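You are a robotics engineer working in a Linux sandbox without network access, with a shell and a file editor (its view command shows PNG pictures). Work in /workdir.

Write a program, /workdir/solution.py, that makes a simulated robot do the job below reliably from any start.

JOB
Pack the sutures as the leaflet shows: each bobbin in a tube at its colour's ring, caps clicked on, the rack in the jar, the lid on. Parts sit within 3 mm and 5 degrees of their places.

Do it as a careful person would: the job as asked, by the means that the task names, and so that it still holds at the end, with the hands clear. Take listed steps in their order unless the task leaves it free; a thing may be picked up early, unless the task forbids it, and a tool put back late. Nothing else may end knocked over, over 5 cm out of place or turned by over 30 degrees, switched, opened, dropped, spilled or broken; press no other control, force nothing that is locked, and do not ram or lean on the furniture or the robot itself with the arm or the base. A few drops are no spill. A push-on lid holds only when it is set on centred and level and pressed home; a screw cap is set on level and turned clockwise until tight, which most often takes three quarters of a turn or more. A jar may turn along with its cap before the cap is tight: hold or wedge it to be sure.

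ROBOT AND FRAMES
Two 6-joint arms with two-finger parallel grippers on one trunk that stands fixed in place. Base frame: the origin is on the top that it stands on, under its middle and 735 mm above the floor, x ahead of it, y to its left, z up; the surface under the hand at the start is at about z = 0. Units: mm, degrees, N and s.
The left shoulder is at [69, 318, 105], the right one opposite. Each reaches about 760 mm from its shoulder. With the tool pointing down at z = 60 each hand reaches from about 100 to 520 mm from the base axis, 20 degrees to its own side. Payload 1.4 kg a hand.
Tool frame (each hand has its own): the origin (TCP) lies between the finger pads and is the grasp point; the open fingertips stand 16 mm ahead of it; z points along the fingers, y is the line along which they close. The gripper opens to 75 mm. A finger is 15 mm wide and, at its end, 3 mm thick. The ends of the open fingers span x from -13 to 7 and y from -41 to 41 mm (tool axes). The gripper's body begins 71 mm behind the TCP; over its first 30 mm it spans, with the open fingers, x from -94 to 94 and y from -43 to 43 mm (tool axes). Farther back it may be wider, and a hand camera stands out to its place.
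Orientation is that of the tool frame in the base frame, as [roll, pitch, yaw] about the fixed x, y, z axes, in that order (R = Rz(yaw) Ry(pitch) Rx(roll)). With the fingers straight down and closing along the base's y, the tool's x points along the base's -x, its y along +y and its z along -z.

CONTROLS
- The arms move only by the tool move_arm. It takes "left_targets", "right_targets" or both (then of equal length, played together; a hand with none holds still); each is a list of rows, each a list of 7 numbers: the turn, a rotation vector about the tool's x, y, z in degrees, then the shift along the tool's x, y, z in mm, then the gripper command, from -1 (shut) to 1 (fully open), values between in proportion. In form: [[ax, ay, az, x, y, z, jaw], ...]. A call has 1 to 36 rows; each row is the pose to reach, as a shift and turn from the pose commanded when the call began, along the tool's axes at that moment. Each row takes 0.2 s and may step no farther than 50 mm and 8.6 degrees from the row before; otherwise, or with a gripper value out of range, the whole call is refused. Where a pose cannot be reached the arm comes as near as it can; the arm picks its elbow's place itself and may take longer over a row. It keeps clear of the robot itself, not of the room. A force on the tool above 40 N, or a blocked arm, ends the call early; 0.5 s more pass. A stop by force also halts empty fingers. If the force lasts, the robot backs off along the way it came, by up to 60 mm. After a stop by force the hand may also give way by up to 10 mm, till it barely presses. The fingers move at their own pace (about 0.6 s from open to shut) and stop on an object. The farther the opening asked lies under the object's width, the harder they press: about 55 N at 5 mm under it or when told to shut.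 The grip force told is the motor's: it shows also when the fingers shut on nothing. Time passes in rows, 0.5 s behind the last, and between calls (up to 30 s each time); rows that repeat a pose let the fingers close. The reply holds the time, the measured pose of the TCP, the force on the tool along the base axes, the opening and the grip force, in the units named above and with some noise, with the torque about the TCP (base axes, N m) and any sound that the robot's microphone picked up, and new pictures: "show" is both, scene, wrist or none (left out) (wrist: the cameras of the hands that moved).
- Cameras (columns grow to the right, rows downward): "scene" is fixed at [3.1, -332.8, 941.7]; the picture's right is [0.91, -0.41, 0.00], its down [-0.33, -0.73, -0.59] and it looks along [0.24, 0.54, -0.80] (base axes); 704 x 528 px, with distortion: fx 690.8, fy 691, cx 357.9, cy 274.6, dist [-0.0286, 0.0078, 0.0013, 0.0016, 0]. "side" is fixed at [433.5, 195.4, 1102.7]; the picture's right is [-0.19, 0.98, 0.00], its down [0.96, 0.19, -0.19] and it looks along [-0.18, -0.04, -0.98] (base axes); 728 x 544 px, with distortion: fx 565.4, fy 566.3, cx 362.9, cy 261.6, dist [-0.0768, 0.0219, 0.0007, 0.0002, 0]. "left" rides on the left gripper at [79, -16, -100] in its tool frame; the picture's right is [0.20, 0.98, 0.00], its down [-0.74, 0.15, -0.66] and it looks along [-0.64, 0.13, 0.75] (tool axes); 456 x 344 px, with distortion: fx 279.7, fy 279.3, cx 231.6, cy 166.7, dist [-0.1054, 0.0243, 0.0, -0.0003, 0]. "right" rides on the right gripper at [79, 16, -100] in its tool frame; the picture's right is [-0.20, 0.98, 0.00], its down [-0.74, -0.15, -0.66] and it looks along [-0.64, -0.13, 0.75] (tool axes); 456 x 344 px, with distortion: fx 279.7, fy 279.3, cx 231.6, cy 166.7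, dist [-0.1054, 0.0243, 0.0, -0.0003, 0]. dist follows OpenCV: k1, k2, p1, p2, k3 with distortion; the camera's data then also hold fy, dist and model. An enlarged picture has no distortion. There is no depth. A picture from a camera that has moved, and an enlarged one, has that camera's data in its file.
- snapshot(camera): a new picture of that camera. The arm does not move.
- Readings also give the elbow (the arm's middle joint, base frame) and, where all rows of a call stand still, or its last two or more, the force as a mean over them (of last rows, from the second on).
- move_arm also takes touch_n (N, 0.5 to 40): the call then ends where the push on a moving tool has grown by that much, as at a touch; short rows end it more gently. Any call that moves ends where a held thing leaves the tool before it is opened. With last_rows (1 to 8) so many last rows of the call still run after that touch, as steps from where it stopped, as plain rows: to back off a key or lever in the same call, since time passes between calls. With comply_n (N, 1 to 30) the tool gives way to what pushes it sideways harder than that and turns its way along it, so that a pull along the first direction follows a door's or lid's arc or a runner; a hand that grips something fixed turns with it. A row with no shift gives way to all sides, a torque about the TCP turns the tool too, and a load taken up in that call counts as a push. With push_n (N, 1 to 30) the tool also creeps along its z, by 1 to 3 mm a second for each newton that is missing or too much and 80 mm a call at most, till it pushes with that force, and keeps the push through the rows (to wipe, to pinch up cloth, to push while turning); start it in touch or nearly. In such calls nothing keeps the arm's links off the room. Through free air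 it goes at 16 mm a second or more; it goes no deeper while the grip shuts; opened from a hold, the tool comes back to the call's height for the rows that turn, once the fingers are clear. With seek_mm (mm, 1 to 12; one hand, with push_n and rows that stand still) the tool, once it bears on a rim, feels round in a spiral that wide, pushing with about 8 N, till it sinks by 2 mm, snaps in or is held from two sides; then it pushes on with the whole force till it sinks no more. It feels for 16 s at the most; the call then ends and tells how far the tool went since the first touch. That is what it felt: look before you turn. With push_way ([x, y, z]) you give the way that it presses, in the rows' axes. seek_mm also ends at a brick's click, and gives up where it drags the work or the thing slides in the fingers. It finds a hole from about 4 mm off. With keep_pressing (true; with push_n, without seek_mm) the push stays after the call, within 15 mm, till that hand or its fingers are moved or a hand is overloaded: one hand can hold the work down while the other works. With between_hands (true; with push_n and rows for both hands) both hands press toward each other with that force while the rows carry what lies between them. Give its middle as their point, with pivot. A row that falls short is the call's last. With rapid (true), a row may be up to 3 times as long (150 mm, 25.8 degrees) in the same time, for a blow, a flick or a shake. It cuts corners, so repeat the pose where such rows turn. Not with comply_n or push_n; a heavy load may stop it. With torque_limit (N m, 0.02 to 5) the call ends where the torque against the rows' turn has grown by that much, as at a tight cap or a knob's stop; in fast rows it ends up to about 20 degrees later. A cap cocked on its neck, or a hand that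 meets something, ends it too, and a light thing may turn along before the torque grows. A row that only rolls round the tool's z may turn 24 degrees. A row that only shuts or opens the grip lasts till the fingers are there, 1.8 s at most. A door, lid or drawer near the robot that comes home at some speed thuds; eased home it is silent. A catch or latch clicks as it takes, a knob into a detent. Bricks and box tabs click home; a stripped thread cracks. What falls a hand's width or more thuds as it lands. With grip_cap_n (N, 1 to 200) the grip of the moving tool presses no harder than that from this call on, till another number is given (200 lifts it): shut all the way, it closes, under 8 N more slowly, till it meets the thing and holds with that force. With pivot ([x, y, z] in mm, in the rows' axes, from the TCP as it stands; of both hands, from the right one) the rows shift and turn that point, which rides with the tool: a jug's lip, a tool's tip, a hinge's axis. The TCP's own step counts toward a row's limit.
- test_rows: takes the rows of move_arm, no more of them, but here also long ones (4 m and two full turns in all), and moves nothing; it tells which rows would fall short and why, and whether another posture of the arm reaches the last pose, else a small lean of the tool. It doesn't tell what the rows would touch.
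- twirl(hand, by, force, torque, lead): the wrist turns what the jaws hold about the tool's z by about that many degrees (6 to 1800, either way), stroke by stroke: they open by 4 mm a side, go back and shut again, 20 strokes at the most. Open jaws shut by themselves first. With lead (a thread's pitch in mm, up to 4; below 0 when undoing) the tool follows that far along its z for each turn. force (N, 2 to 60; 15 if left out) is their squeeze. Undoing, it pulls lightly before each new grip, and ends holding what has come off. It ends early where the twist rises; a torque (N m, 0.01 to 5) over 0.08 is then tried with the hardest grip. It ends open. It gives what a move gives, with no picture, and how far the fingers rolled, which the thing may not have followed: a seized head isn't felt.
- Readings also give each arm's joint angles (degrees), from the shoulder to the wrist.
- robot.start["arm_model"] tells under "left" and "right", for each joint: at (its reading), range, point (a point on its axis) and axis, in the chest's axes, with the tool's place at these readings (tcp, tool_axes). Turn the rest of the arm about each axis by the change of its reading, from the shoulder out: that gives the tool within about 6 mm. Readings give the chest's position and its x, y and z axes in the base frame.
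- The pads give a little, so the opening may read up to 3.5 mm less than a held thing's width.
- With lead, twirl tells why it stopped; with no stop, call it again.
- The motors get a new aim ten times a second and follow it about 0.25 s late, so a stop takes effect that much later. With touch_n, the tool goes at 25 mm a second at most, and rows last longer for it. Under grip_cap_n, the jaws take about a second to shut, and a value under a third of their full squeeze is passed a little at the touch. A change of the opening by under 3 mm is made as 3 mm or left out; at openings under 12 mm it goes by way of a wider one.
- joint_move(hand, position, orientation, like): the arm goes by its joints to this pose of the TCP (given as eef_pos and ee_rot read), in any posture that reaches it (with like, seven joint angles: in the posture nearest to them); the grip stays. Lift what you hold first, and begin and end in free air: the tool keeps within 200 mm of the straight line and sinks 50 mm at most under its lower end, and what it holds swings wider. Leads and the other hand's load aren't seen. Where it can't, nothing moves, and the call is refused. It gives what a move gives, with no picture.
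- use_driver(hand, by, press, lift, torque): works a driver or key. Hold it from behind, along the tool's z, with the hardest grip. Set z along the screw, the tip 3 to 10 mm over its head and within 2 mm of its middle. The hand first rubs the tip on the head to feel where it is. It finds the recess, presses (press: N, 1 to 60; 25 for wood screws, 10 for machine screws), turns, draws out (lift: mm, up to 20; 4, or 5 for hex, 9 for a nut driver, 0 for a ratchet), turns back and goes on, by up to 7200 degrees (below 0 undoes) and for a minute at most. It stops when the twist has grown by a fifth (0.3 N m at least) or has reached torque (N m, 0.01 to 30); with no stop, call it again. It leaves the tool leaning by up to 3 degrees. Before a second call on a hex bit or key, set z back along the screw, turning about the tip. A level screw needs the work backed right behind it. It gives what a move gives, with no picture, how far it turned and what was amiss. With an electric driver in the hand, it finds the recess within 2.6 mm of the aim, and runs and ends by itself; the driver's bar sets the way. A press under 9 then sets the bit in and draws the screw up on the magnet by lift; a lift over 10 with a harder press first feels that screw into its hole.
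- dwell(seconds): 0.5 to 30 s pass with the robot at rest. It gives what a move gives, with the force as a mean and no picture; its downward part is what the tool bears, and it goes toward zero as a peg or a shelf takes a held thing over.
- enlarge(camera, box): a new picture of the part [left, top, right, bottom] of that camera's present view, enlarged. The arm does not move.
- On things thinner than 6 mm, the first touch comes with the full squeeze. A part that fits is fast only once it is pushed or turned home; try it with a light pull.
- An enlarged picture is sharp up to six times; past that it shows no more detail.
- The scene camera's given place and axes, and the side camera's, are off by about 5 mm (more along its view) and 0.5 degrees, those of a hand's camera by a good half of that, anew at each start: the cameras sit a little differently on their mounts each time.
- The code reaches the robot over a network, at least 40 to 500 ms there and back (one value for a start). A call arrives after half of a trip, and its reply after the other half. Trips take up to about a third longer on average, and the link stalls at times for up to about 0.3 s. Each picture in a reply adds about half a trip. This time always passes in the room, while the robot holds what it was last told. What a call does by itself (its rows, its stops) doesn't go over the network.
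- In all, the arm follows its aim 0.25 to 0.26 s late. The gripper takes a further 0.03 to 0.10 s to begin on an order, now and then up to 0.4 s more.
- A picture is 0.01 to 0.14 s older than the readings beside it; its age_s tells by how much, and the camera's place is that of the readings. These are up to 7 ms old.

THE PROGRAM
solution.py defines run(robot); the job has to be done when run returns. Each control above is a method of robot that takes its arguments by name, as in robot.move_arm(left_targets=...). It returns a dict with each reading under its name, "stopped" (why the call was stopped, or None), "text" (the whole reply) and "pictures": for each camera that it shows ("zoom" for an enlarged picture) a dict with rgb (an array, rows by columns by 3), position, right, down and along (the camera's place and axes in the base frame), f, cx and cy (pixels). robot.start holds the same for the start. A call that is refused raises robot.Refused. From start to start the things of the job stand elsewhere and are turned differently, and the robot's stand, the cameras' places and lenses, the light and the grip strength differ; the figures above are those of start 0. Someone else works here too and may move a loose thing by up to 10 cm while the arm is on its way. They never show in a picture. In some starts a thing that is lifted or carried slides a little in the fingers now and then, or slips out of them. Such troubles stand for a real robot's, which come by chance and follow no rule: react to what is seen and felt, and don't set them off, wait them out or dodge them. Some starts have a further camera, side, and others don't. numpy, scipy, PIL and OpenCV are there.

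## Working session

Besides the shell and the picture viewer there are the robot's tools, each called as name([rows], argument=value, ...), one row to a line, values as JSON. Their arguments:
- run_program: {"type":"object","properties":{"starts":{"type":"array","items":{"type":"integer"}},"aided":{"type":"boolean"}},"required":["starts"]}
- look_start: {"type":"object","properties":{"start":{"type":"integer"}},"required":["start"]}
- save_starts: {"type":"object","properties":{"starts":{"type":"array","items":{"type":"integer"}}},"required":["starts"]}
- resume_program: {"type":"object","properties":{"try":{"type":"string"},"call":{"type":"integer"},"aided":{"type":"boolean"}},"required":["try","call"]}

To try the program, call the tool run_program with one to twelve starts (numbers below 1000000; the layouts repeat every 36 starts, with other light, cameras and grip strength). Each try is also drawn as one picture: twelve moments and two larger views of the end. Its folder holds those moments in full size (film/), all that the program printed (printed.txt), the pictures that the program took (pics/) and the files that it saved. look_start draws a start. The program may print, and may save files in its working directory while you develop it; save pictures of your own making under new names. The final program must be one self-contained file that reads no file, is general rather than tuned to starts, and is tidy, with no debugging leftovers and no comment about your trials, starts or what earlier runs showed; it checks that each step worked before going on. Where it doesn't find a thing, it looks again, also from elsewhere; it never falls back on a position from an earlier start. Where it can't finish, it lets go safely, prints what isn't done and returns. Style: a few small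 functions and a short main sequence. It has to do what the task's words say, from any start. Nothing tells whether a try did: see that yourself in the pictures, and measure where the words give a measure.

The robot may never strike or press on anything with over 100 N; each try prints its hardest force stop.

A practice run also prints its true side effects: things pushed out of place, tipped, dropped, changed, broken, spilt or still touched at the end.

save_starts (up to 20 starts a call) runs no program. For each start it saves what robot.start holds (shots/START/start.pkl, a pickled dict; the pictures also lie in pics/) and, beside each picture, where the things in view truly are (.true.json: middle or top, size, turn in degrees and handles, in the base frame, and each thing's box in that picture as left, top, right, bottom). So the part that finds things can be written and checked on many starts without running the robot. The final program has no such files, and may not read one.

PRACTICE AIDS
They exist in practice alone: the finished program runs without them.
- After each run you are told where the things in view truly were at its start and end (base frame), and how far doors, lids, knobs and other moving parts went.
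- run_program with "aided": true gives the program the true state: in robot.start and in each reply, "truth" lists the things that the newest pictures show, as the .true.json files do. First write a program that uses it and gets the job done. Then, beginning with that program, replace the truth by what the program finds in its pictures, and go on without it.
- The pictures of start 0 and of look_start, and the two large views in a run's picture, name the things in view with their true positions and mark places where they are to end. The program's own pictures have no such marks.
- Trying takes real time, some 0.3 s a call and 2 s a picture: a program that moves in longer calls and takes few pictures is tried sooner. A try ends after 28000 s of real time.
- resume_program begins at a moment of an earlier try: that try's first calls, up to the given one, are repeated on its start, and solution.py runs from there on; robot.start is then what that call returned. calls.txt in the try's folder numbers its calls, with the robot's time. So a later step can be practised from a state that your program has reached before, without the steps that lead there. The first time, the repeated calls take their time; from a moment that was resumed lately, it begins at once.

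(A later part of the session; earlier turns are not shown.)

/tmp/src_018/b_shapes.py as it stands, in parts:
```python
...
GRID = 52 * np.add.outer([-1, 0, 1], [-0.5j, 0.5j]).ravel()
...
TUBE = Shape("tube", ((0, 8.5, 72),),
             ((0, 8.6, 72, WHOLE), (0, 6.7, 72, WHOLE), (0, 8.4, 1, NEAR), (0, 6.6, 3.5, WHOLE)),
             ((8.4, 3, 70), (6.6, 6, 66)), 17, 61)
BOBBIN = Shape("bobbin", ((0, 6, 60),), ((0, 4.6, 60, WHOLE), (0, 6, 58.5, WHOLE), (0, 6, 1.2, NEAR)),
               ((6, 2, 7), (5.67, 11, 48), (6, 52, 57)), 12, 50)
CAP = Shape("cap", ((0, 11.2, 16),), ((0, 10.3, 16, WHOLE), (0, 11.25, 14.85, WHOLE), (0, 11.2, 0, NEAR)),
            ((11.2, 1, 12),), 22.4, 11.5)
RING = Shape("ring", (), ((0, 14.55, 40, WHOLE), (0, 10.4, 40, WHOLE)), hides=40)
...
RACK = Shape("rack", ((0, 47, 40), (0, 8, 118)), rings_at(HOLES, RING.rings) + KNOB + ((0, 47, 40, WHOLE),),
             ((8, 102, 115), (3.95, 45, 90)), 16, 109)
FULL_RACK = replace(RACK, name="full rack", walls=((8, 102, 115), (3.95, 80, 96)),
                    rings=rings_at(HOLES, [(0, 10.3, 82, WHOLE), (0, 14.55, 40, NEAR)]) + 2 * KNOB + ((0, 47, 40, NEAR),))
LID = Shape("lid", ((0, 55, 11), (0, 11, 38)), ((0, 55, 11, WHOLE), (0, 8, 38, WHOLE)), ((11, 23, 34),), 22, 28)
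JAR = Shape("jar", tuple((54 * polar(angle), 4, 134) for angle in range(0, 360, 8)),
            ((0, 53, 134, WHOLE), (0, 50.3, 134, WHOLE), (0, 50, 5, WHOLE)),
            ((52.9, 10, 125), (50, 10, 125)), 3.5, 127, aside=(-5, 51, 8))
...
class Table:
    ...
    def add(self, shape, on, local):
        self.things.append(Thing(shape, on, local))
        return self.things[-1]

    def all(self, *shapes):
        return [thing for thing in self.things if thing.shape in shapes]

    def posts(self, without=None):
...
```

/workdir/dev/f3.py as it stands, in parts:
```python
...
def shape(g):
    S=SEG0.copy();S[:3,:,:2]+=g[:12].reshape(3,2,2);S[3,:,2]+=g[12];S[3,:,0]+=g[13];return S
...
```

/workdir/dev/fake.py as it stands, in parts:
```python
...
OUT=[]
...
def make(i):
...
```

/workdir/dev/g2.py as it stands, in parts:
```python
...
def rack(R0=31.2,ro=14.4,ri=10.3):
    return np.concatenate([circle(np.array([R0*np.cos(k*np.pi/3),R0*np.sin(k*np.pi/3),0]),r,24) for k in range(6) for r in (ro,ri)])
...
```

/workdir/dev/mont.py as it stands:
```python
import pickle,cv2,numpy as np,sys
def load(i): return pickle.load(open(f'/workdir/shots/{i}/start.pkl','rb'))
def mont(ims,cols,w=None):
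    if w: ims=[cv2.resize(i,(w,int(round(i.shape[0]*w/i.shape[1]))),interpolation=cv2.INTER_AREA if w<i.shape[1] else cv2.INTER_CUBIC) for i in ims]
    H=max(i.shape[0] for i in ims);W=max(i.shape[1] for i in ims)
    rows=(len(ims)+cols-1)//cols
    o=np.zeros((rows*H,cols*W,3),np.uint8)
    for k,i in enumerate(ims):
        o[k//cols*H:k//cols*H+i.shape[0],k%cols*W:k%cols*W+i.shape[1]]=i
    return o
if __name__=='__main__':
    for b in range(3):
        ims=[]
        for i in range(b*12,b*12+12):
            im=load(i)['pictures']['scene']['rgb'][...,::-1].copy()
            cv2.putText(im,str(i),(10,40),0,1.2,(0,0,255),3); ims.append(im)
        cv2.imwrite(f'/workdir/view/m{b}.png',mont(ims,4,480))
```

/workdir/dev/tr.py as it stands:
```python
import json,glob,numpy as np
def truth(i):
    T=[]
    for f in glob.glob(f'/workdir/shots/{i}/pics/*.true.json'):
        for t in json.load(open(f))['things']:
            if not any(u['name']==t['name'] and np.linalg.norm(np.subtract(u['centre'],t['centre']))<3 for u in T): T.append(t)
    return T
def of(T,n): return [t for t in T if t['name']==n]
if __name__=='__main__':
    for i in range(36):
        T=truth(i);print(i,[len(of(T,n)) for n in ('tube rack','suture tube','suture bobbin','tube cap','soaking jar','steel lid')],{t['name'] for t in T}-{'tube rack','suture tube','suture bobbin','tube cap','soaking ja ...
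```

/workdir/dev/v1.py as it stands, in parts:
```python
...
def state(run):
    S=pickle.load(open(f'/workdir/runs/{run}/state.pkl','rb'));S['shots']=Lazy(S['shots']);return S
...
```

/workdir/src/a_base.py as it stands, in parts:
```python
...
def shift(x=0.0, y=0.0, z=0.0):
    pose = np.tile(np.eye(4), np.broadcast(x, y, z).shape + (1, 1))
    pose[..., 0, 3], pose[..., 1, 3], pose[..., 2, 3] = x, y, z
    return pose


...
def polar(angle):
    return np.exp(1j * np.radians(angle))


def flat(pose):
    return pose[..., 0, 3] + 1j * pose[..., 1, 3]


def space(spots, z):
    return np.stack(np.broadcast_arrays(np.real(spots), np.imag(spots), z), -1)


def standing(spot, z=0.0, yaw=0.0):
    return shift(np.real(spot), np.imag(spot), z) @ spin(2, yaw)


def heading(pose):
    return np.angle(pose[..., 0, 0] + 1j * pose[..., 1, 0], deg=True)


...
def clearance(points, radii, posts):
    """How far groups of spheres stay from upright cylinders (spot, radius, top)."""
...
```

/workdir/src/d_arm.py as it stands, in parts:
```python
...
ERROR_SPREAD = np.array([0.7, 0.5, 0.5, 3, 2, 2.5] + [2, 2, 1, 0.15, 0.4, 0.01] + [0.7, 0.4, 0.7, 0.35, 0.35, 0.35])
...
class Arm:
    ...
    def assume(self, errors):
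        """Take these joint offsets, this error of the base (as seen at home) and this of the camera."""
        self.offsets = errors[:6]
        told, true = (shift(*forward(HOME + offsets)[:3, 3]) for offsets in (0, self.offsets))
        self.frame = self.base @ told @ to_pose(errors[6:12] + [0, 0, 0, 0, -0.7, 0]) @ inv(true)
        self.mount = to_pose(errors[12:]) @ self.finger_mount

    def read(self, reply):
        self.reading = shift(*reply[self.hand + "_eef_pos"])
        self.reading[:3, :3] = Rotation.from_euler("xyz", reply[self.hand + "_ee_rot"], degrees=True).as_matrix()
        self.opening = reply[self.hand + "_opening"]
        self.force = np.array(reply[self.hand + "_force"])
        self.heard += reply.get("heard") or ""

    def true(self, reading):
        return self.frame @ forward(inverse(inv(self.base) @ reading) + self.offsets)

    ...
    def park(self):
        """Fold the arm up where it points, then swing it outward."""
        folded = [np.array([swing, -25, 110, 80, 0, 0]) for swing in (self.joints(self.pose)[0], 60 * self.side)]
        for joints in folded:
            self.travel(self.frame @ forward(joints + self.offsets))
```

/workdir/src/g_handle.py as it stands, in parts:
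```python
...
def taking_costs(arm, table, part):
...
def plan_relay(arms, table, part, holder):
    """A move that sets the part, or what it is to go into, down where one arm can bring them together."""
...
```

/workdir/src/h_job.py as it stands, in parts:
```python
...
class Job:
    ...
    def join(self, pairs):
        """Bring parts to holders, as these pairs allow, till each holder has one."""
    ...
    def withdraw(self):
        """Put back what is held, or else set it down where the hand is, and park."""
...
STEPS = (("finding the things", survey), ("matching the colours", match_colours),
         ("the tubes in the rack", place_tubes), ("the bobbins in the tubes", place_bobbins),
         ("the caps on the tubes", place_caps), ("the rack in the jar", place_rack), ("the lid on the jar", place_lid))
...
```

```bash
cd /workdir && cat src/c_vision.py; cat dev/fake.py; tail -30 runs/019_start50/log.txt | cut -c1-260
```

```text
# ---------------------------------------------------------------- seeing

DOUBT = 0.008   # the share of its outline that makes up for finding a thing 1 mm from where it was


def camera_pose(shot):
    pose = shift(*shot["position"])
    pose[:3, :3] = Rotation.from_matrix(np.array([shot["right"], shot["down"], shot["along"]]).T).as_matrix()
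    return pose


def sample(image, at, border=cv2.BORDER_REPLICATE):
    return cv2.remap(image, np.float32(at.real), np.float32(at.imag), cv2.INTER_LINEAR, borderMode=border)


class Picture:
    """An enlarged picture, which has no distortion, and the pose of its camera."""

    def __init__(self, shot, camera):
        self.shot, self.camera = shot, camera
        self.image = cv2.GaussianBlur(np.sqrt(128 * shot["rgb"].astype(np.float32)), (0, 0), 0.7)
        self.grain = max(0.3, 1.3 * np.median(norm(self.image[2::8, ::4] - self.image[:-2:8, ::4], axis=2)))
        tensor = ((cv2.Sobel(self.image, -1, 1, 0) + 1j * cv2.Sobel(self.image, -1, 0, 1)) ** 2).sum(2) / 64
        self.normals = np.dstack([tensor.real, tensor.imag]) / (abs(tensor) + self.grain ** 2 / 3)[..., None]

    def project(self, points):
        x, y, z = np.moveaxis((points - self.camera[:3, 3]) @ self.camera[:3, :3], -1, 0)
        return (x + 1j * y) / np.maximum(z, 1) * self.shot["f"] + complex(self.shot["cx"], self.shot["cy"])

    def shows(self, at, margin=2):
        height, width = self.image.shape[:2]
        return (at.real > margin) & (at.imag > margin) & (at.real < width - margin) & (at.imag < height - margin)

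    def pixel(self, pose):
        """The width of a pixel at this pose."""
        return norm((pose - self.camera)[:3, 3]) / self.shot["f"]

    def trace(self, shape, pose):
        """The shape's outline, where it lies in the picture, and its normals there."""
        points, directions = shape.outline((inv(pose) @ self.camera)[:3, 3])
        at, beside = (self.project(transform(pose, points + step * directions)) for step in (0, 0.1))
        return points, at, 1j * np.exp(1j * np.angle(beside - at))

    def match(self, shape, pose, shifts):
        """How well the outline runs along edges (up to 1), for each shift in the pose's own axes."""
        points, _, normal = self.trace(shape, pose)
        seen = sample(self.normals, self.project(transform(pose, points + shifts[:, None])), cv2.BORDER_CONSTANT)
        return (seen[..., 0] @ (normal ** 2).real + seen[..., 1] @ (normal ** 2).imag) / len(points)

    def edges(self, at, normal, reach):
        """Offsets along each normal, and for each how surely an edge lies there (0 to 1)."""
        offsets = np.arange(-reach - 1.5, reach + 1.6, 0.5)
        level = sum(sample(self.image, at[:, None] + normal[:, None] * (offsets + 1j * aside)) for aside in range(-2, 3))
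        slope = norm(level[:, 4:] - level[:, :-4], axis=2) / 5
        middle = slope[:, 1:-1]
        peaks = (middle >= slope[:, :-2]) & (middle > slope[:, 2:]) & self.shows(at)[:, None]
        return offsets[3:-3], peaks * middle ** 4 / (middle ** 4 + (2.5 * self.grain) ** 4)

    def colour(self, points):
        return np.median(sample(self.image, self.project(points)[None])[0], axis=0)

    def fit(self, shape, start, spread, pivot=np.eye(4), widths=(3, 2, 1.5, 1, 1)):
        """Move a pose till the shape's outline lies on edges. Returns it with the share of outline found.

        The spread tells how far it may be off along, and turned about, the axes of a pivot that rides on it.
        """
        def moved(motion):
            return start @ pivot @ to_pose(motion) @ inv(pivot)

        motion, prior = np.zeros(6), np.diag(1 / np.square(spread))
        for width in widths:
            points, at, normal = self.trace(shape, moved(motion))
            nearby = np.array([moved(motion + step) for step in 0.01 * np.eye(6)])
            slopes = ((self.project(transform(nearby, points)) - at) / normal).real.T / 0.01
            offsets, sureness = self.edges(at, normal, round(3 * width))
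            step = np.zeros(6)
            for _ in range(5):
                share = sureness * np.exp(-0.5 * ((offsets - (slopes @ step)[:, None]) / width) ** 2)
                total = share.sum(1) + 1e-9
                weighted = slopes.T * total / (total + 0.3) / (2 * width) ** 2
                step = np.linalg.solve(weighted @ slopes + prior, weighted @ (share @ offsets / total) - prior @ motion)
            motion += step
        return moved(motion), share.max(1).sum() / max(self.shows(at).sum(), min(0.3 * len(at), 70))

    def locate(self, shape, guess, reach, spread):
        """Fit a shape that stands up to reach beside the guess."""
        step = max(1.5 * self.pixel(guess), reach / 50)
        shifts = space(square(0, reach, step).ravel(), 0)
        matches = self.match(shape, guess, shifts) - DOUBT * norm(shifts, axis=1)
        return self.fit(shape, guess @ shift(*shifts[matches.argmax()]), spread)


def square(middle, half, step):
    line = step * np.arange(-(half // step), half // step + 1)
    return middle + line + 1j * line[:, None]


def score_map(picture, shape, z, grid, size=40):
    """The match for the shape standing at each spot of the grid."""
    score = np.zeros(grid.shape, np.float32)
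    for row, column in product(range(0, len(grid), size), repeat=2):
        patch = np.s_[row:row + size, column:column + size]
        middle, spots = grid[patch].mean(), grid[patch]
        if picture.shows(picture.project(space(spots[::13, ::13], z + shape.top / 2))).any():
            score[patch] = picture.match(shape, standing(middle, z), space(spots.ravel() - middle, 0)).reshape(spots.shape)
    return score


def pattern_map(score, step, slots, period):
    """For each spot, the best mean score over a turned pattern of slots, and that turn."""
    span = max(abs(slots).max(), 1)
    pad, size = int(span / step) + 2, len(score)
    padded = np.pad(maximum_filter(score, 2), pad)
    best, yaws = np.zeros_like(score), np.zeros_like(score)
    for yaw in np.arange(0, period, 57 * step / span):
        corners = np.round(slots * polar(yaw) / step + 0.5 + 0.5j) + pad * (1 + 1j)
        mean = sum(padded[int(at.imag):, int(at.real):][:size, :size] for at in corners) / len(slots)
        yaws[mean > best] = yaw
        best = np.maximum(best, mean)
    return best, yaws


def sightings(pictures, shape, grid, taken=()):
    """The likeliest places of a thing, best first, as (match, pose); taken cylinders are left out."""
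    sign, step = SIGNS[shape], abs(grid[0, 1] - grid[0, 0])
    scores = [np.zeros(grid.shape, np.float32)] + [score_map(picture, sign.mark, sign.z, grid) for picture in pictures]
    if shape is JAR and len(pictures) > 1:      # the glass is so faint that two pictures have to agree
        score = np.sort(maximum_filter(scores, (1, 5, 5)), axis=0)[-2:].mean(0)
    else:
        score = np.max(scores, axis=0)
    for spot, radius, _ in taken:
        score[abs(grid - spot) < radius.real] = 0
    score, yaws = pattern_map(score, step, sign.slots, sign.period)
    for _ in range(4):
        best = score.argmax()
        yield score.flat[best], standing(grid.flat[best], 0, yaws.flat[best])
        score[abs(grid - grid.flat[best]) < 60] = 0


# logic test without pictures: a perfect robot, fits that agree with the model
from p1 import *
import lib,os
G=lib.__dict__
OUT=[]
def log(*a):
    if a[0] in('MOVE','RECOVER'): OUT.append(a)
G['log']=log
class Fake:
    class Refused(Exception): pass
    def __init__(s,S): s.start=S;s.calls=0
    def move_arm(s,**kw):
        h='left' if 'left_targets' in kw else 'right';rows=np.array(kw[h+'_targets']);arm=s.job.both[h=='right'];s.calls+=1
        P=np.array([np.eye(4)]+[to_pose(np.r_[r[3:6],r[:3]]) for r in rows]);d=to_motion(inv(P[:-1])@P[1:])
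        assert len(rows)<=36 and norm(d[:,:3],axis=1).max()<50 and norm(d[:,3:],axis=1).max()<8.6,(norm(d[:,:3],axis=1).max(),norm(d[:,3:],axis=1).max())
        poses=np.array([arm.true(arm.aim@p) for p in P[1:]]);posts=s.job.table.posts(arm.load or s.part)
        room=hand_room(poses,(arm.load.shape.width if arm.load else arm.jaw),posts).min()
        if room<0 : s.bad.append(('hand',s.part and s.part.shape.name,round(room,1)))
        if arm.load and len(rows)>9 and 'touch_n' not in kw:
            foot=(poses@arm.load.local)[:,:3,3];r=clearance(foot[:,None],0,posts+[0,arm.load.shape.span,0]).min()
            if r<3 and foot[:,2].max()>140: s.bad.append(('load',arm.load.shape.name,round(r,1)))
        end=arm.aim@P[-1];w=(rows[-1,6]+1)*37.5
        if w==0: w=s.part.shape.width-1
        return {h+'_eef_pos':end[:3,3],h+'_ee_rot':Rotation.from_matrix(end[:3,:3]).as_euler('xyz',degrees=True),h+'_opening':w,h+'_force':[0,0,0],'stopped':None,'heard':'snap'}
class Pic:
    def fit(s,shape,start,*a): return start,.9
    locate=fit
    def colour(s,p): return np.random.rand(3)*100
Arm.look=lambda s,*a:Pic()
_take=take
def take2(arm,part,*a): arm.robot.part=part;_take(arm,part,*a)
G['take']=take2
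_measure=Putting.measure
def measure2(s):
    if s.part.shape is FULL_RACK and s.seat is not TRIM: s.part.pose=shift(2,1)@s.part.pose
    _measure(s)
Putting.measure=measure2
def make(i):
    tab,rack,arm,arms=world(i);rob=Fake(load(i));job=Job(rob);rob.job=job;job.table=tab;rob.bad=[];rob.part=None
    tr=tab.all(TRAY)[0];tab.things.remove(tab.all(CAP)[0]);jar=tab.all(JAR)[0]
    d=np.angle(flat(jar.pose)-flat(rack.pose),deg=True);tr.pose=standing(flat(tr.pose)+50*polar(d-20),0,d)
    for s in GRID: tab.add(CAP,tr,standing(s,4))
    for s in HOLES: tab.add(RING,rack,standing(s))
    job.arm=nearest(job.both,flat(rack.pose));job.arms=list(dict.fromkeys([job.arm,nearest(job.both,flat(jar.pose))]))
    for a in job.both: a.park()
    rob.bad=[]
    return job
if __name__=='__main__':
  rng=np.random.default_rng(int(os.environ.get('SEED',0)))
  for i in map(int,sys.argv[1:]):
    t0=time.time();job=make(i);OUT.clear();note=''
    if os.environ.get('MOVE'):
        for _ in range(99):
            th=job.table.all([RACK,RACK,JAR,LID][rng.integers(4)])[0];sp=flat(th.pose)+100*polar(rng.uniform(0,360))
            if clearance(space(sp,0)[None,None],th.shape.span+5,job.table.posts(th)[1:])>0: break
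        th.pose=standing(sp,0,heading(th.pose));note=f'{th.shape.name}->{sp:.0f}'
    try:
        for name,step in STEPS[1:]: step(job)
    except Trouble as e: note+=f' FAIL {name}: {e}'
    job.withdraw()
    print(i,note,job.robot.calls,round(time.time()-t0),'s',[' '.join(map(str,o[1:9])) for o in OUT if o[0]=='RECOVER' or o[4]=='spot' or o[6]>3.6 or o[4]=='jar'],job.robot.bad[:5],flush=True)
[563  999.9]  fit cap pic563 share 0.71 at[ 344.5 -103.4  103.4] lean[0.3 0.1] moved[ 0.2 -0.  -0.1  0.1  0.  -0.1] 
[564  999.9]  fit rack pic564 share 0.58 at[ 372.9 -120.1    0.2] lean[-0.2 -0. ] moved[-0.2 -0.3  0.3  0.2  0.   0.1] TRUTH-fit[-1.6 -1.9 -0.2] tilt 0
[564  999.9]  fit tube pic564 share 0.64 at[ 345.1 -103.3    3.9] lean[ 0.3 -0. ] moved[-0.2 -0.2  0.1 -0.   0.2  0. ] TRUTH-fit[-0.3 -1.6  0.1] tilt 0
[565 1001.9]    r  5rows last[11.29  0.03 20.97 -1.  ] pos[ 340.2 -106.1   98.3] F[-0.3 -0.1  0.8] open 21.5 gf 40.5  
[566 1001.9]  fit cap pic566 share 0.69 at[ 345.3 -103.5   79.6] lean[0.3 0. ] moved[ 0.1  0.1 -0.2 -0.   0.1  0. ] 
[567 1001.9]  fit rack pic567 share 0.53 at[ 373.3 -120.8    0. ] lean[-0.3 -0.1] moved[-0.1  0.4 -0.1  0.3  0.1  0.1] TRUTH-fit[-2. -1. -0.] tilt 0
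[567 1001.9] OFF 1.02 height -0.01
[568 1003.3]    r  2rows last[-0.24 -0.74  0.42 -1.  ] pos[ 340.4 -106.1   97.4] F[0.4 0.9 0.5] open 21.5 gf 40.6  
[569 1003.3]  fit cap pic569 share 0.65 at[ 345.6 -103.9   78.8] lean[-0.1 -0.3] moved[ 0.  -0.  -0.   0.   0.1 -0. ] 
[570 1003.3]  fit rack pic570 share 0.53 at[ 373.3 -121.6   -0.1] lean[-0.2  0.1] moved[-0.1  0.  -0.1  0.2 -0.  -0.4] TRUTH-fit[-2.2 -0.5  0.1] tilt 0
[570 1003.3] OFF 0.95 height -0.72
[571 1006.1]    r  9rows last[ 4.1  -0.55  7.83 -1.  ] pos[ 340.2 -106.8   89.6] F[0.  1.3 0.1] open 21.5 gf 40.9  
[571 1006.1] ENTER -4.38 [0.  1.3 0.1]
[572 1008.5]    r  9rows last[ 4.46 -0.14  8.01 -1.  ] pos[ 341.6 -106.7   83.8] F[-0.2  0.9  7.5] open 21.5 gf 41.0  
[572 1008.5] PRESS 4 61.84 [-0.2  0.9  7.5] 
[573 1010.0]    r  4rows last[ 1.49 -0.06  2.6  -1.  ] pos[ 342.6 -106.5   82.1] F[-1.1  0.5 10.1] open 21.5 gf 41.2  {'heard': 'snap'}
[573 1010.0] PRESS 7 60.22 [-1.1  0.5 10.1] snap
[574 1011.0]    r  2rows last[-3.47  0.13 -6.07 -1.  ] pos[ 341.8 -107.3   85.5] F[-2.9 -1.6 -0.8] open 21.5 gf 40.7  
[575 1012.3]    r  1rows last[ 0.    0.    0.   -0.28] pos[ 341.3 -107.3   83.8] F[-0.7 -0.5 -1. ] open 27.4 gf 0.0  
[576 1014.3]    r  7rows last[-13.93   0.18 -23.74  -0.28] pos[ 341.8 -107.1  110.6] F[ 0.1 -0.3 -0.6] open 27.4 gf 0.2  
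[577 1014.3]  fit rack pic577 share 0.50 at[ 374.5 -120.2    0.5] lean[-0.3  0. ] moved[-0.2 -0.1  0.6  0.3 -0.   0.1] TRUTH-fit[-1.1 -0.8 -0.5] tilt 0
[577 1014.3]  fit cap pic577 share 0.75 at[ 346.3 -104.    66.1] lean[-0.1 -0. ] moved[ 0.2 -0.2 -0.1  0.  -0.  -0. ] 
[578 1019.4]    r 16rows last[-42.35 -25.86 -47.83  -0.28] pos[ 353.8 -134.8  173.6] F[-2.4 -1.2 -1.1] open 27.4 gf 0.0  
[579 1019.4]  fit full rack pic579 share 0.70 at[ 373.6 -121.3   -0.8] lean[ 0. -0.] moved[ 0.1  0.2 -1.  -0.   0.  -0.2] TRUTH-fit[-0.6  0.4  0.8] tilt 0
[580 1023.3]    r 14rows last[ -32.34 -179.02 -116.83   -0.28] pos[ 447.4 -287.6  291.4] F[2.2 0.3 1.8] open 27.4 gf 0.0  
[581 1023.3]  fit jar pic581 share 0.79 at[ 719.8 -307.2    1.5] lean[-0.4  0.3] moved[-1.9 -0.2  1.5 -0.3 -0.4 -0. ] TRUTH-fit[-1.4 -0.1 -1.5] tilt 0
[581 1023.3] COSTS [14]
[582 1027.8]    r 15rows last[244.35 -17.33 -32.64  -0.28] pos[ 227.6 -295.5  182.3] F[-1.   0.8  0.4] open 27.4 gf 0.1  
[583 1032.5]    r 20rows last[  85.27 -146.99  -22.77   -0.28] pos[ 143.  -445.2  182. ] F[0.5 0.3 0.6] open 27.4 gf 0.1  
[583 1032.5] done; real 1513 cpu 224
```

```bash
cd /workdir && cat dev/p1.py dev/lib.py; grep -n "errors\|sightings" runs/019_start50/log.txt | cut -c1-220 | tail -32; python - <<'E'
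import json
print(json.load(open('shots/50/pics/000_scene.true.json')) if 0 else '')
import glob;print(glob.glob('shots/50/**',recursive=True))
E
```

```text
from lib import *
import types
def world(i):
    S=load(i);rob=types.SimpleNamespace(start=S);T=truth(i);tab=Table()
    c=lambda n:np.array([complex(*t['centre'][:2]) for t in of(T,n)])
    r=of(T,'tube rack')[0];rack=tab.add(RACK,tab,standing(c('tube rack')[0],0,r['yaw']+30))
    for n,B,sh in(('suture tube',TUBE_BLOCK,TUBE),('suture bobbin',BOBBIN_BLOCK,BOBBIN)):
        p=c(n);k=np.unravel_index(abs(p-p[:,None]).argmax(),(len(p),)*2);b=tab.add(B,tab,standing(p.mean(),0,np.angle(p[k[0]]-p[k[1]],deg=True)))
        for s in ROW: tab.add(sh,b,standing(s,5))
    tr=tab.add(TRAY,tab,standing(c('tube cap')[0]))
    tab.add(CAP,tr,standing(0,4))
    tab.add(JAR,tab,standing(c('soaking jar')[0]));tab.add(LID,tab,standing(c('steel lid')[0]))
    arms=[Arm(rob,h) for h in('left','right')];arm=min(arms,key=lambda a:abs(flat(a.base)-flat(rack.pose)))
    return tab,rack,arm,arms
if __name__=='__main__':

  for i in map(int,sys.argv[1:]):
    t0=time.time();tab,rack,arm,_=world(i)
    def pc(th): return hand_costs(arm,tab.posts(th),th.pose[:3,3]+[0,0,th.shape.grip],30,th.shape.width+12,th.pose[:3,3]+[0,0,th.shape.top])
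    print('== layout',i,'rack',round(abs(flat(rack.pose)-flat(arm.base))))
    for sh,zs,mouth,seat in((TUBE,[6],40,4),(BOBBIN,[38,46,54],76,6),(CAP,[66],76,66)):
        src=[pc(t).min(1) for t in tab.all(sh)];new=[tab.add(sh,rack,standing(h,seat)) for h in HOLES]
        o=[];rel=[]
        for h,me in zip(HOLES,new):
            sp=flat(rack.pose@standing(h));rel.append(np.angle((sp-flat(rack.pose))/(flat(arm.base)-flat(rack.pose)),deg=True))
            P=tab.posts(me)
            if sh is CAP: P=P[abs(P[:,0]-sp)>1]
            o.append(np.min([hand_costs(arm,P,space(sp,z+sh.grip),mouth+6-z,sh.width+6,space(sp,mouth)).min(1)+(z-zs[0])/40 for z in zs],0))
        tot=np.array(src)[:,None]+np.array(o)[None];k=np.argsort(rel)
        print(f'{sh.name:7}','holes',np.array(rel)[k].round(),'worst src',tot.min(2).max(0)[k],'best src',tot.min(2).min(0)[k],'tilt',TILTS[tot.min(0).argmin(1)][k])
    print(round(time.time()-t0,1))
import glob,sys,pickle,time
sys.path.insert(0,'/workdir/dev')
exec(''.join(open(f).read() for f in sorted(glob.glob('/workdir/src/[a-z]_*.py'))))
from mont import mont,load
from tr import truth,of
np.set_printoptions(precision=2,suppress=True,linewidth=190)
9:[  9   18.3]  sightings rack pics [9] 1 0.70@368-88j 0.35@534-350j 0.35@868-96j 0.33@482-308j
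13:[ 11   26.4]  errors 1 rack [380.01 -90.72] worst 0.8 offsets [-0.    0.38  0.01 -1.14  1.01 -0.53]
18:[ 14   37.7]  errors 2 rack [376.69 -87.9 ] worst 0.9 offsets [-0.    0.36 -0.11 -0.79  0.2  -1.99]
23:[ 17   54.3]  errors 3 rack [375.52 -86.88] worst 1.3 offsets [ 0.01  0.44 -0.29 -0.63 -0.1  -2.68]
28:[ 20   65.5]  errors 4 rack [375.18 -86.57] worst 1.4 offsets [ 0.03  0.34 -0.18 -0.7  -0.21 -2.89]
32:[ 22   72.6]  errors 5 rack [375.46 -87.46] worst 1.3 offsets [ 0.03  0.27 -0.11 -0.61 -0.18 -2.66]
36:[ 24   80.1]  errors 6 rack [375.32 -87.53] worst 1.5 offsets [ 0.03  0.3  -0.11 -0.63 -0.19 -2.61]
40:[ 26   88.0]  errors 7 rack [375.27 -87.5 ] worst 1.4 offsets [ 0.03  0.35 -0.16 -0.62 -0.19 -2.62]
45:[ 29   98.2]  errors 8 rack [375.22 -87.45] worst 1.5 offsets [ 0.03  0.36 -0.16 -0.65 -0.21 -2.58]
68:[ 73  169.7]  sightings block of bobbins pics [31, 33, 35] 22 0.93@170-114j 0.72@149-36j 0.62@192-191j 0.57@402+279j
71:[ 77  191.9]  sightings block of bobbins pics [75, 77] 2 0.93@170-113j 0.62@148-36j 0.62@193-190j 0.43@220-10j
74:[ 77  191.9]  sightings tray of caps pics [31, 33, 35] 22 0.81@500-312j 0.55@441-275j 0.45@860-158j 0.44@444-350j
77:[ 81  223.8]  sightings tray of caps pics [79, 81] 2 0.81@499-314j 0.46@438-278j 0.37@439-350j 0.35@532-240j
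78:[ 81  223.8]  sightings lid pics [31, 33, 35] 22 0.90@552-170j 0.54@465-284j 0.49@525-330j 0.47@818-71j
80:[ 83  255.3]  sightings lid pics [83] 1 0.89@552-167j 0.21@558-85j 0.21@620-236j 0.13@488-146j
81:[ 83  255.3]  sightings block of tubes pics [31, 33, 35] 22 0.60@371+87j 0.45@431+31j 0.44@311+139j 0.41@431+151j
84:[ 87  285.1]  sightings block of tubes pics [85, 87] 2 0.65@371+86j 0.45@431+33j 0.44@312+139j 0.33@448+120j
87:[ 87  285.1]  sightings jar pics [31, 33, 35] 22 0.73@716-308j 0.43@671-5j 0.43@317+331j 0.43@438+244j
89:[ 89  319.7]  sightings jar pics [89] 1 0.79@721-309j 0.22@779-393j 0.20@645-396j 0.19@792-323j

['shots/50/', 'shots/50/start.pkl', 'shots/50/pics', 'shots/50/pics/000_scene.png', 'shots/50/pics/000_left.json', 'shots/50/pics/000_left.png', 'shots/50/pics/000_side.true.json', 'shots/50/pics/000_scene.json', 'shots/50/pics/000_scene.true.json', 'shots/50/pics/000_right.true.json', 'shots/50/pics/000_right.png', 'shots/50/pics/000_left.true.json', 'shots/50/pics/000_side.json', 'shots/50/pics/000_right.json', 'shots/50/pics/000_side.png']
```

```bash
cd /workdir && tail -12 runs/019_start54/log.txt | cut -c1-260;  grep -n "errors\|sightings" runs/019_start54/log.txt | cut -c1-220 | tail -14
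```

```text
[586 1035.6]  fit rack pic586 share 0.53 at[291.4 235.5  -0.3] lean[-0.   0.2] moved[ 0.4 -0.7 -0.3 -0.2 -0.  -0.1] TRUTH-fit[-0.4  1.3  0.3] tilt 0
[586 1035.6]  fit cap pic586 share 0.82 at[275.8 209.2  65.6] lean[-0.1 -0.1] moved[ 0.2 -0.1 -0.1 -0.1 -0.1  0. ] 
[587 1041.6]    l 24rows last[ 25.48 -13.29 -61.74  -0.28] pos[268.4 247.9 176.1] F[1.2 0.6 0.9] open 27.2 gf 0.1  
[588 1041.6]  fit full rack pic588 share 0.64 at[291.9 237.1  -0.5] lean[-0.2  0. ] moved[ 0.5  0.5 -0.3 -0.  -0.2  0.1] TRUTH-fit[-0.8 -0.1  0.5] tilt 0
[589 1044.0]    l  8rows last[46.88 -5.69 -9.89 -0.28] pos[222.6 258.9 181.9] F[ 1.3 -0.6  1.6] open 27.2 gf 0.0  
[590 1049.2]    l 23rows last[118.23 160.33 -31.86  -0.28] pos[143.  443.4 181.8] F[ 0.4 -0.2 -0.5] open 27.2 gf 0.1  
[591 1055.8]    r 27rows last[ 80.37 388.37 -65.13   1.  ] pos[ 433.9 -169.1  224. ] F[-2.8 -1.  -1.4] open 74.9 gf 0.0  
[592 1055.8]  fit jar pic592 share 0.71 at[ 533.7 -114.    -0.2] lean[-0.2  0.1] moved[ 0.9  0.1 -0.2 -0.1 -0.2 -0. ] TRUTH-fit[-3.5 -0.1  0.2] tilt 0
[592 1055.8] COSTS [14]
[593 1060.5]    r 15rows last[223.38  39.02 -50.75   1.  ] pos[ 220.  -249.8  181.7] F[0.9 0.2 0.7] open 74.9 gf 0.1  
[594 1065.7]    r 23rows last[ 126.99 -162.76  -33.94    1.  ] pos[ 143.6 -445.   182.4] F[ 0.6  0.5 -0.2] open 74.9 gf 0.1  
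[594 1065.7] done; real 1582 cpu 236
82:[ 90  239.5]  sightings lid pics [30, 32, 34] 27 0.94@367+68j 0.51@523-112j 0.49@205-1j 0.49@199+64j
84:[ 92  271.1]  sightings lid pics [92] 1 0.96@366+68j 0.29@452+110j 0.18@452+50j 0.15@437-10j
85:[ 92  271.1]  sightings block of tubes pics [30, 32, 34] 27 0.69@428+466j 0.52@413+545j 0.47@442+385j 0.38@515+388j
88:[ 96  302.8]  sightings block of tubes pics [94, 96] 2 0.74@428+466j 0.51@413+544j 0.50@442+386j 0.32@501+421j
91:[ 96  302.8]  sightings jar pics [30, 32, 34] 27 0.64@532-124j 0.43@611+560j 0.38@779+16j 0.38@563+524j
93:[ 98  338.3]  sightings jar pics [98] 1 0.68@531-121j 0.33@449-185j 0.28@590-106j 0.17@598-205j
99:[102  355.7]  errors 1 rack [286.25 244.68] worst 0.6 offsets [-0.    0.24  0.   -1.7   1.   -1.2 ]
103:[104  362.1]  errors 2 rack [297.08 240.68] worst 1.1 offsets [-0.02  0.44 -0.08 -1.59  1.95  0.54]
107:[106  367.8]  errors 3 rack [296.47 240.92] worst 1.4 offsets [-0.    0.37  0.27 -1.79  1.95  0.34]
111:[108  372.3]  errors 4 rack [296.74 241.08] worst 2.0 offsets [ 0.01  0.55  0.24 -1.9   1.85  0.38]
115:[110  376.8]  errors 5 rack [296.22 241.5 ] worst 2.1 offsets [ 0.02  0.64  0.12 -1.85  1.8   0.31]
119:[112  381.0]  errors 6 rack [296.04 241.23] worst 2.0 offsets [ 0.01  0.66  0.3  -2.03  1.78  0.35]
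123:[114  385.3]  errors 7 rack [296.13 241.38] worst 2.0 offsets [ 0.02  0.68  0.21 -1.99  1.79  0.36]
127:[116  389.6]  errors 8 rack [296.8  241.22] worst 2.3 offsets [ 0.02  0.69  0.2  -1.97  1.81  0.44]
```

```bash
cd /workdir/dev && cat > x7.py <<'E'
# all layouts: real tray places from the runs' pictures
import pickle,glob,numpy as np,json
out={}
for d in sorted(glob.glob('../runs/01[5-9]_start*')):
    i=int(d.split('start')[1])%36
    try: S=pickle.load(open(d+'/state.pkl','rb'))
    except Exception as e: continue
    caps=[]
    for f in S['fits']:
        if f['name']=='cap' and f['pose'][2,3]<8 and f['share']>.5:
            p=complex(*f['pose'][:2,3])
            if all(abs(p-c)>15 for c in caps): caps.append(p)
    if len(caps)==6:
        c=np.array(caps);m=c.mean();yaw=np.angle(((c-m)**2).sum(),deg=True)/2
        out[i]=(m.real,m.imag,yaw)
print({k:np.round(v).tolist() for k,v in sorted(out.items())})
json.dump(out,open('trays.json','w'))
E
python x7.py
```

```text
{0: [264.0, 23.0, 85.0], 1: [176.0, 42.0, -84.0], 2: [289.0, -85.0, -86.0], 3: [246.0, -20.0, -72.0], 4: [236.0, -8.0, 84.0], 5: [250.0, -111.0, -57.0], 6: [285.0, -101.0, 82.0], 7: [227.0, -16.0, -88.0], 8: [186.0, 17.0, 81.0], 9: [205.0, -6.0, 50.0], 10: [270.0, -15.0, -84.0], 11: [208.0, -25.0, 76.0], 12: [228.0, 11.0, 57.0], 13: [197.0, -20.0, -85.0], 14: [500.0, -314.0, -41.0], 15: [190.0, 7.0, 89.0], 16: [214.0, -107.0, -74.0], 17: [260.0, -113.0, -76.0], 18: [201.0, 26.0, 72.0], 19: [203.0, 1.0, -62.0], 20: [232.0, -22.0, 85.0], 21: [170.0, -8.0, -77.0], 22: [274.0, -70.0, -74.0], 23: [175.0, -10.0, -71.0], 24: [423.0, -420.0, -25.0], 25: [262.0, -20.0, 72.0], 26: [427.0, -418.0, -66.0], 27: [413.0, -354.0, -57.0], 28: [281.0, 39.0, -86.0], 30: [401.0, -326.0, -34.0], 31: [249.0, -79.0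, -80.0], 32: [247.0, -112.0, -75.0], 33: [271.0, -111.0, -76.0], 34: [219.0, 6.0, 79.0], 35: [273.0, 39.0, 89.0]}
```

```bash
cd /workdir/dev && python - <<'E'
s=open('fake.py').read()
s=s.replace("""    for s in GRID: tab.add(CAP""","""    t=json.load(open('trays.json')).get(str(i%36))
    if t: tr.pose=standing(complex(*t[:2]),0,t[2])
    for s in GRID: tab.add(CAP""").replace("import lib,os","import lib,os,json")
open('fake.py','w').write(s)
E
cat > x8.py <<'E'
# the last two steps only, with random arm errors and moved things
from fake import *
def late(i,rng,move=True):
    job=make(i);tab=job.table
    for a in job.both:
        a.assume(rng.normal(size=18)*ERROR_SPREAD*np.repeat([.6,1,.5],6));a.park()
    for t,b,c,r in zip(tab.all(TUBE),tab.all(BOBBIN),tab.all(CAP),tab.all(RING)):
        t.on,t.local=r,shift(z=4);b.on,b.local=t,shift(z=4);c.on,c.local=t,shift(z=62)
    note=''
    for _ in range(99 if move else 0):
        th=tab.all([RACK,RACK,JAR,LID][rng.integers(4)])[0];sp=flat(th.pose)+rng.uniform(30,100)*polar(rng.uniform(0,360))
        if clearance(space(sp,0)[None,None],th.shape.span+5,tab.posts(th)[1:])>0:
            th.pose=standing(sp,0,heading(th.pose));note=f'{th.shape.name}->{sp:.0f}';break
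    job.robot.bad=[]
    return job,note
if __name__=='__main__':
  for spec in sys.argv[1:]:
    i,seed=map(int,spec.split(':'))
    t0=time.time();job,note=late(i,np.random.default_rng([i,seed]),seed%2);OUT.clear()
    try:
        for name,step in STEPS[-2:]: step(job)
    except Trouble as e: note+=f' FAIL {name}: {e}'
    job.withdraw()
    print(spec,note,round(time.time()-t0),'s',[' '.join(map(str,[o[1][0],o[2],o[4],o[6],o[8]] if o[0]=='MOVE' else o)) for o in OUT],job.robot.bad[:3],flush=True)
E
(python x8.py 14:0 14:2 14:4 14:6 14:8 14:10 > /tmp/a.txt &  python x8.py 18:0 18:2 18:4 18:6 18:8 18:10 > /tmp/b.txt; wait; cat /tmp/a.txt /tmp/b.txt)
```

```text
14:0  6 s ['r jar spot 1.78 55', 'r full rack jar 0.24 30', 'RECOVER the full rack does not sit right', 'r full rack jar 1.12 5', 'r lid jar 0.02 20'] [('load', 'full rack', np.float64(3.0)), ('load', 'lid', np.float64(-5.0))]
14:2  5 s ['r jar spot 1.74 55', 'r full rack jar 0.25 30', 'RECOVER the full rack does not sit right', 'r full rack jar 1.14 5', 'r lid jar 0.02 20'] [('load', 'full rack', np.float64(3.0)), ('load', 'lid', np.float64(-5.0))]
14:4  6 s ['r jar spot 1.84 55', 'r full rack jar 0.24 30', 'RECOVER the full rack does not sit right', 'r full rack jar 1.31 5', 'r lid jar 0.02 20'] [('load', 'full rack', np.float64(3.0)), ('load', 'lid', np.float64(-5.0))]
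14:6  5 s ['r jar spot 2.23 60', 'r full rack jar 0.27 30', 'RECOVER the full rack does not sit right', 'r full rack jar 1.28 5', 'r lid jar 0.03 20'] [('load', 'full rack', np.float64(3.0)), ('load', 'lid', np.float64(-5.0))]
14:8  6 s ['r jar spot 2.29 60', 'r full rack jar 0.29 30', 'RECOVER the full rack does not sit right', 'r full rack jar 1.29 5', 'r lid jar 0.03 20'] [('load', 'full rack', np.float64(3.0)), ('load', 'lid', np.float64(-5.0))]
14:10  5 s ['r jar spot 1.78 55', 'r full rack jar 0.23 30', 'RECOVER the full rack does not sit right', 'r full rack jar 1.09 5', 'r lid jar 0.02 20'] [('load', 'full rack', np.float64(3.0)), ('load', 'lid', np.float64(-5.0))]
18:0  4 s ['r full rack jar 1.86 45', 'RECOVER the full rack does not sit right', 'r full rack jar 4.64 30', 'r lid jar 0.12 30'] [('load', 'full rack', np.float64(3.0)), ('load', 'lid', np.float64(-5.0))]
18:2  4 s ['r full rack jar 1.94 45', 'RECOVER the full rack does not sit right', 'r full rack jar 5.17 35', 'r lid jar 0.19 35'] [('load', 'full rack', np.float64(3.0)), ('load', 'lid', np.float64(-5.0))]
18:4  4 s ['r full rack jar 1.3 40', 'RECOVER the full rack does not sit right', 'r full rack jar 4.47 30', 'r lid jar 0.1 30'] [('load', 'full rack', np.float64(3.0)), ('load', 'lid', np.float64(-5.0))]
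18:6  4 s ['r full rack jar 1.8 45', 'RECOVER the full rack does not sit right', 'r full rack jar 4.66 30', 'r lid jar 0.13 30'] [('load', 'full rack', np.float64(3.0)), ('load', 'lid', np.float64(-5.0))]
18:8  4 s ['r full rack jar 1.0 40', 'RECOVER the full rack does not sit right', 'r full rack jar 4.46 30', 'r lid jar 0.1 30'] [('load', 'full rack', np.float64(3.0)), ('load', 'lid', np.float64(-5.0))]
18:10  4 s ['r full rack jar 1.85 45', 'RECOVER the full rack does not sit right', 'r full rack jar 5.17 35', 'r lid jar 0.16 30'] [('load', 'full rack', np.float64(3.0)), ('load', 'lid', np.float64(-5.0))]
```

```bash
cd /workdir/dev && cat > x6.py <<'E'
from x8 import *
for seed in range(8):
    job,_=late(50,np.random.default_rng(seed),False);tab=job.table;arm=job.both[1]
    e=np.random.default_rng(seed).normal(size=18)*ERROR_SPREAD;e[:6]=[0.03,0.36,-0.16,-0.65,-0.21,-2.58];arm.assume(e)
    (rack,),(jar,)=tab.all(RACK),tab.all(JAR)
    rack.pose=standing(373.6-121.3j,0,-91);rack.shape=FULL_RACK
    jar.pose=standing(719.8-307.2j,1.5)
    c=taking_costs(arm,tab,jar);print(e[6:12],c.min(1)[-5:])
    try: m=plan_relay([arm],tab,rack,jar);print(m.cost,flat(m.holder.pose))
    except Trouble as t: print(t)
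E
python x6.py; grep -n "MOVE r\|MOVE l\|TRUTH MOVED" ../runs/019_start50/log.txt | cut -c1-200; grep "fit jar" ../runs/019_start50/log.txt | cut -c1-200
```

```text
[ 2.61  1.89 -0.7  -0.19 -0.25  0.  ] [ inf  inf 0.65 0.81 1.  ]
the jar is out of reach
[-1.07  1.16  0.36  0.04  0.01  0.01] [ inf  inf 0.66 0.81 1.  ]
2.513265946993841 (334.79999999999995-237.2j)
[-0.65  1.55  0.28 -0.08  0.39 -0.  ] [ inf  inf 0.66 0.81 1.  ]
2.388009823590573 (334.79999999999995-237.2j)
[-4.04 -0.46 -0.87  0.5   0.09 -0.  ] [ inf  inf 0.68 0.81 1.  ]
2.429713704844943 (334.79999999999995-237.2j)
[-1.25  0.3  -1.61  0.04  0.09  0.02] [ inf  inf 0.66 0.81 1.  ]
2.361137657103752 (334.79999999999995-237.2j)
[-1.11 -1.57  0.75  0.25  0.11 -0.01] [ inf  inf 0.66 0.81 1.  ]
2.4995773165914446 (334.79999999999995-237.2j)
[ 1.31  2.99  0.29  0.08  0.07 -0.01] [ inf  inf 0.65 0.81 1.  ]
2.304456687037505 (334.79999999999995-237.2j)
[ 0.12  2.68 -0.49 -0.09  0.2   0.  ] [ inf  inf 0.66 0.81 1.  ]
2.4215634031168665 (334.79999999999995-237.2j)
118:[113  364.6] MOVE right tube to ring cost 2.03 tilt 40 az 50 -40 drop 0
151:[135  397.5] MOVE right tube to ring cost 1.45 tilt 40 az 40 110 drop 0
187:[160  434.4] MOVE right tube to ring cost 0.67 tilt 35 az 30 -10 drop 0
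221:[183  467.3] MOVE right tube to ring cost 0.67 tilt 35 az 50 70 drop 0
260:[210  500.4] MOVE right tube to ring cost 0.64 tilt 30 az 60 40 drop 0
296:[235  532.3] MOVE right rack to spot cost 1.53 tilt 25 az 90 -30 drop 0
305:[244  545.4] TRUTH MOVED tube rack [375.0, -89.0, 59.0] -> [373.0, -89.0, 91.0] yaw -1.0 0.0 tilt 0
308:[246  549.6] TRUTH MOVED tube rack [373.0, -89.0, 91.0] -> [462.0, -41.0, 253.0] yaw 0.0 -3.0 tilt 23
310:[247  556.2] TRUTH MOVED tube rack [462.0, -41.0, 253.0] -> [474.0, -52.0, 257.0] yaw -3.0 -117.0 tilt 26
312:[248  560.1] TRUTH MOVED tube rack [474.0, -52.0, 257.0] -> [376.0, -117.0, 109.0] yaw -117.0 -120.0 tilt 1
315:[250  562.5] TRUTH MOVED tube rack [376.0, -117.0, 109.0] -> [371.0, -121.0, 89.0] yaw -120.0 -121.0 tilt 0
319:[252  565.5] TRUTH MOVED tube rack [371.0, -121.0, 89.0] -> [372.0, -121.0, 77.0] yaw -121.0 -121.0 tilt 0
322:[253  567.9] TRUTH MOVED tube rack [372.0, -121.0, 77.0] -> [372.0, -121.0, 59.0] yaw -121.0 -121.0 tilt 0
329:[256  571.3] MOVE right tube to ring cost 0.62 tilt 30 az 60 80 drop 0
370:[285  608.1] MOVE right bobbin to tube cost 0.83 tilt 10 az 20 0 drop 36
402:[306  639.9] MOVE right bobbin to tube cost 0.63 tilt 20 az 90 0 drop 44
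434:[327  672.5] MOVE right bobbin to tube cost 0.56 tilt 20 az 80 60 drop 44
470:[351  704.9] MOVE right bobbin to tube cost 0.55 tilt 25 az 360 80 drop 36
506:[375  737.3] MOVE right bobbin to tube cost 0.5 tilt 30 az 30 -10 drop 36
542:[399  767.6] MOVE right bobbin to tube cost 0.3 tilt 25 az 70 30 drop 36
575:[421  799.6] MOVE right cap to tube cost 1.76 tilt 10 az 360 30 drop 0
608:[445  833.3] MOVE right cap to tube cost 2.4 tilt 30 az 360 110 drop 0
640:[469  868.6] MOVE right cap to tube cost 1.77 tilt 5 az 360 10 drop 0
674:[494  905.3] MOVE right cap to tube cost 1.97 tilt 5 az 10 70 drop 0
715:[524  941.7] MOVE right cap to tube cost 2.71 tilt 10 az 350 60 drop 0
751:[551  980.1] MOVE right cap to tube cost 2.86 tilt 30 az 360 0 drop 0
[581 1023.3]  fit jar pic581 share 0.79 at[ 719.8 -307.2    1.5] lean[-0.4  0.3] moved[-1.9 -0.2  1.5 -0.3 -0.4 -0. ] TRUTH-fit[-1.4 -0.1 -1.5] tilt 0
```

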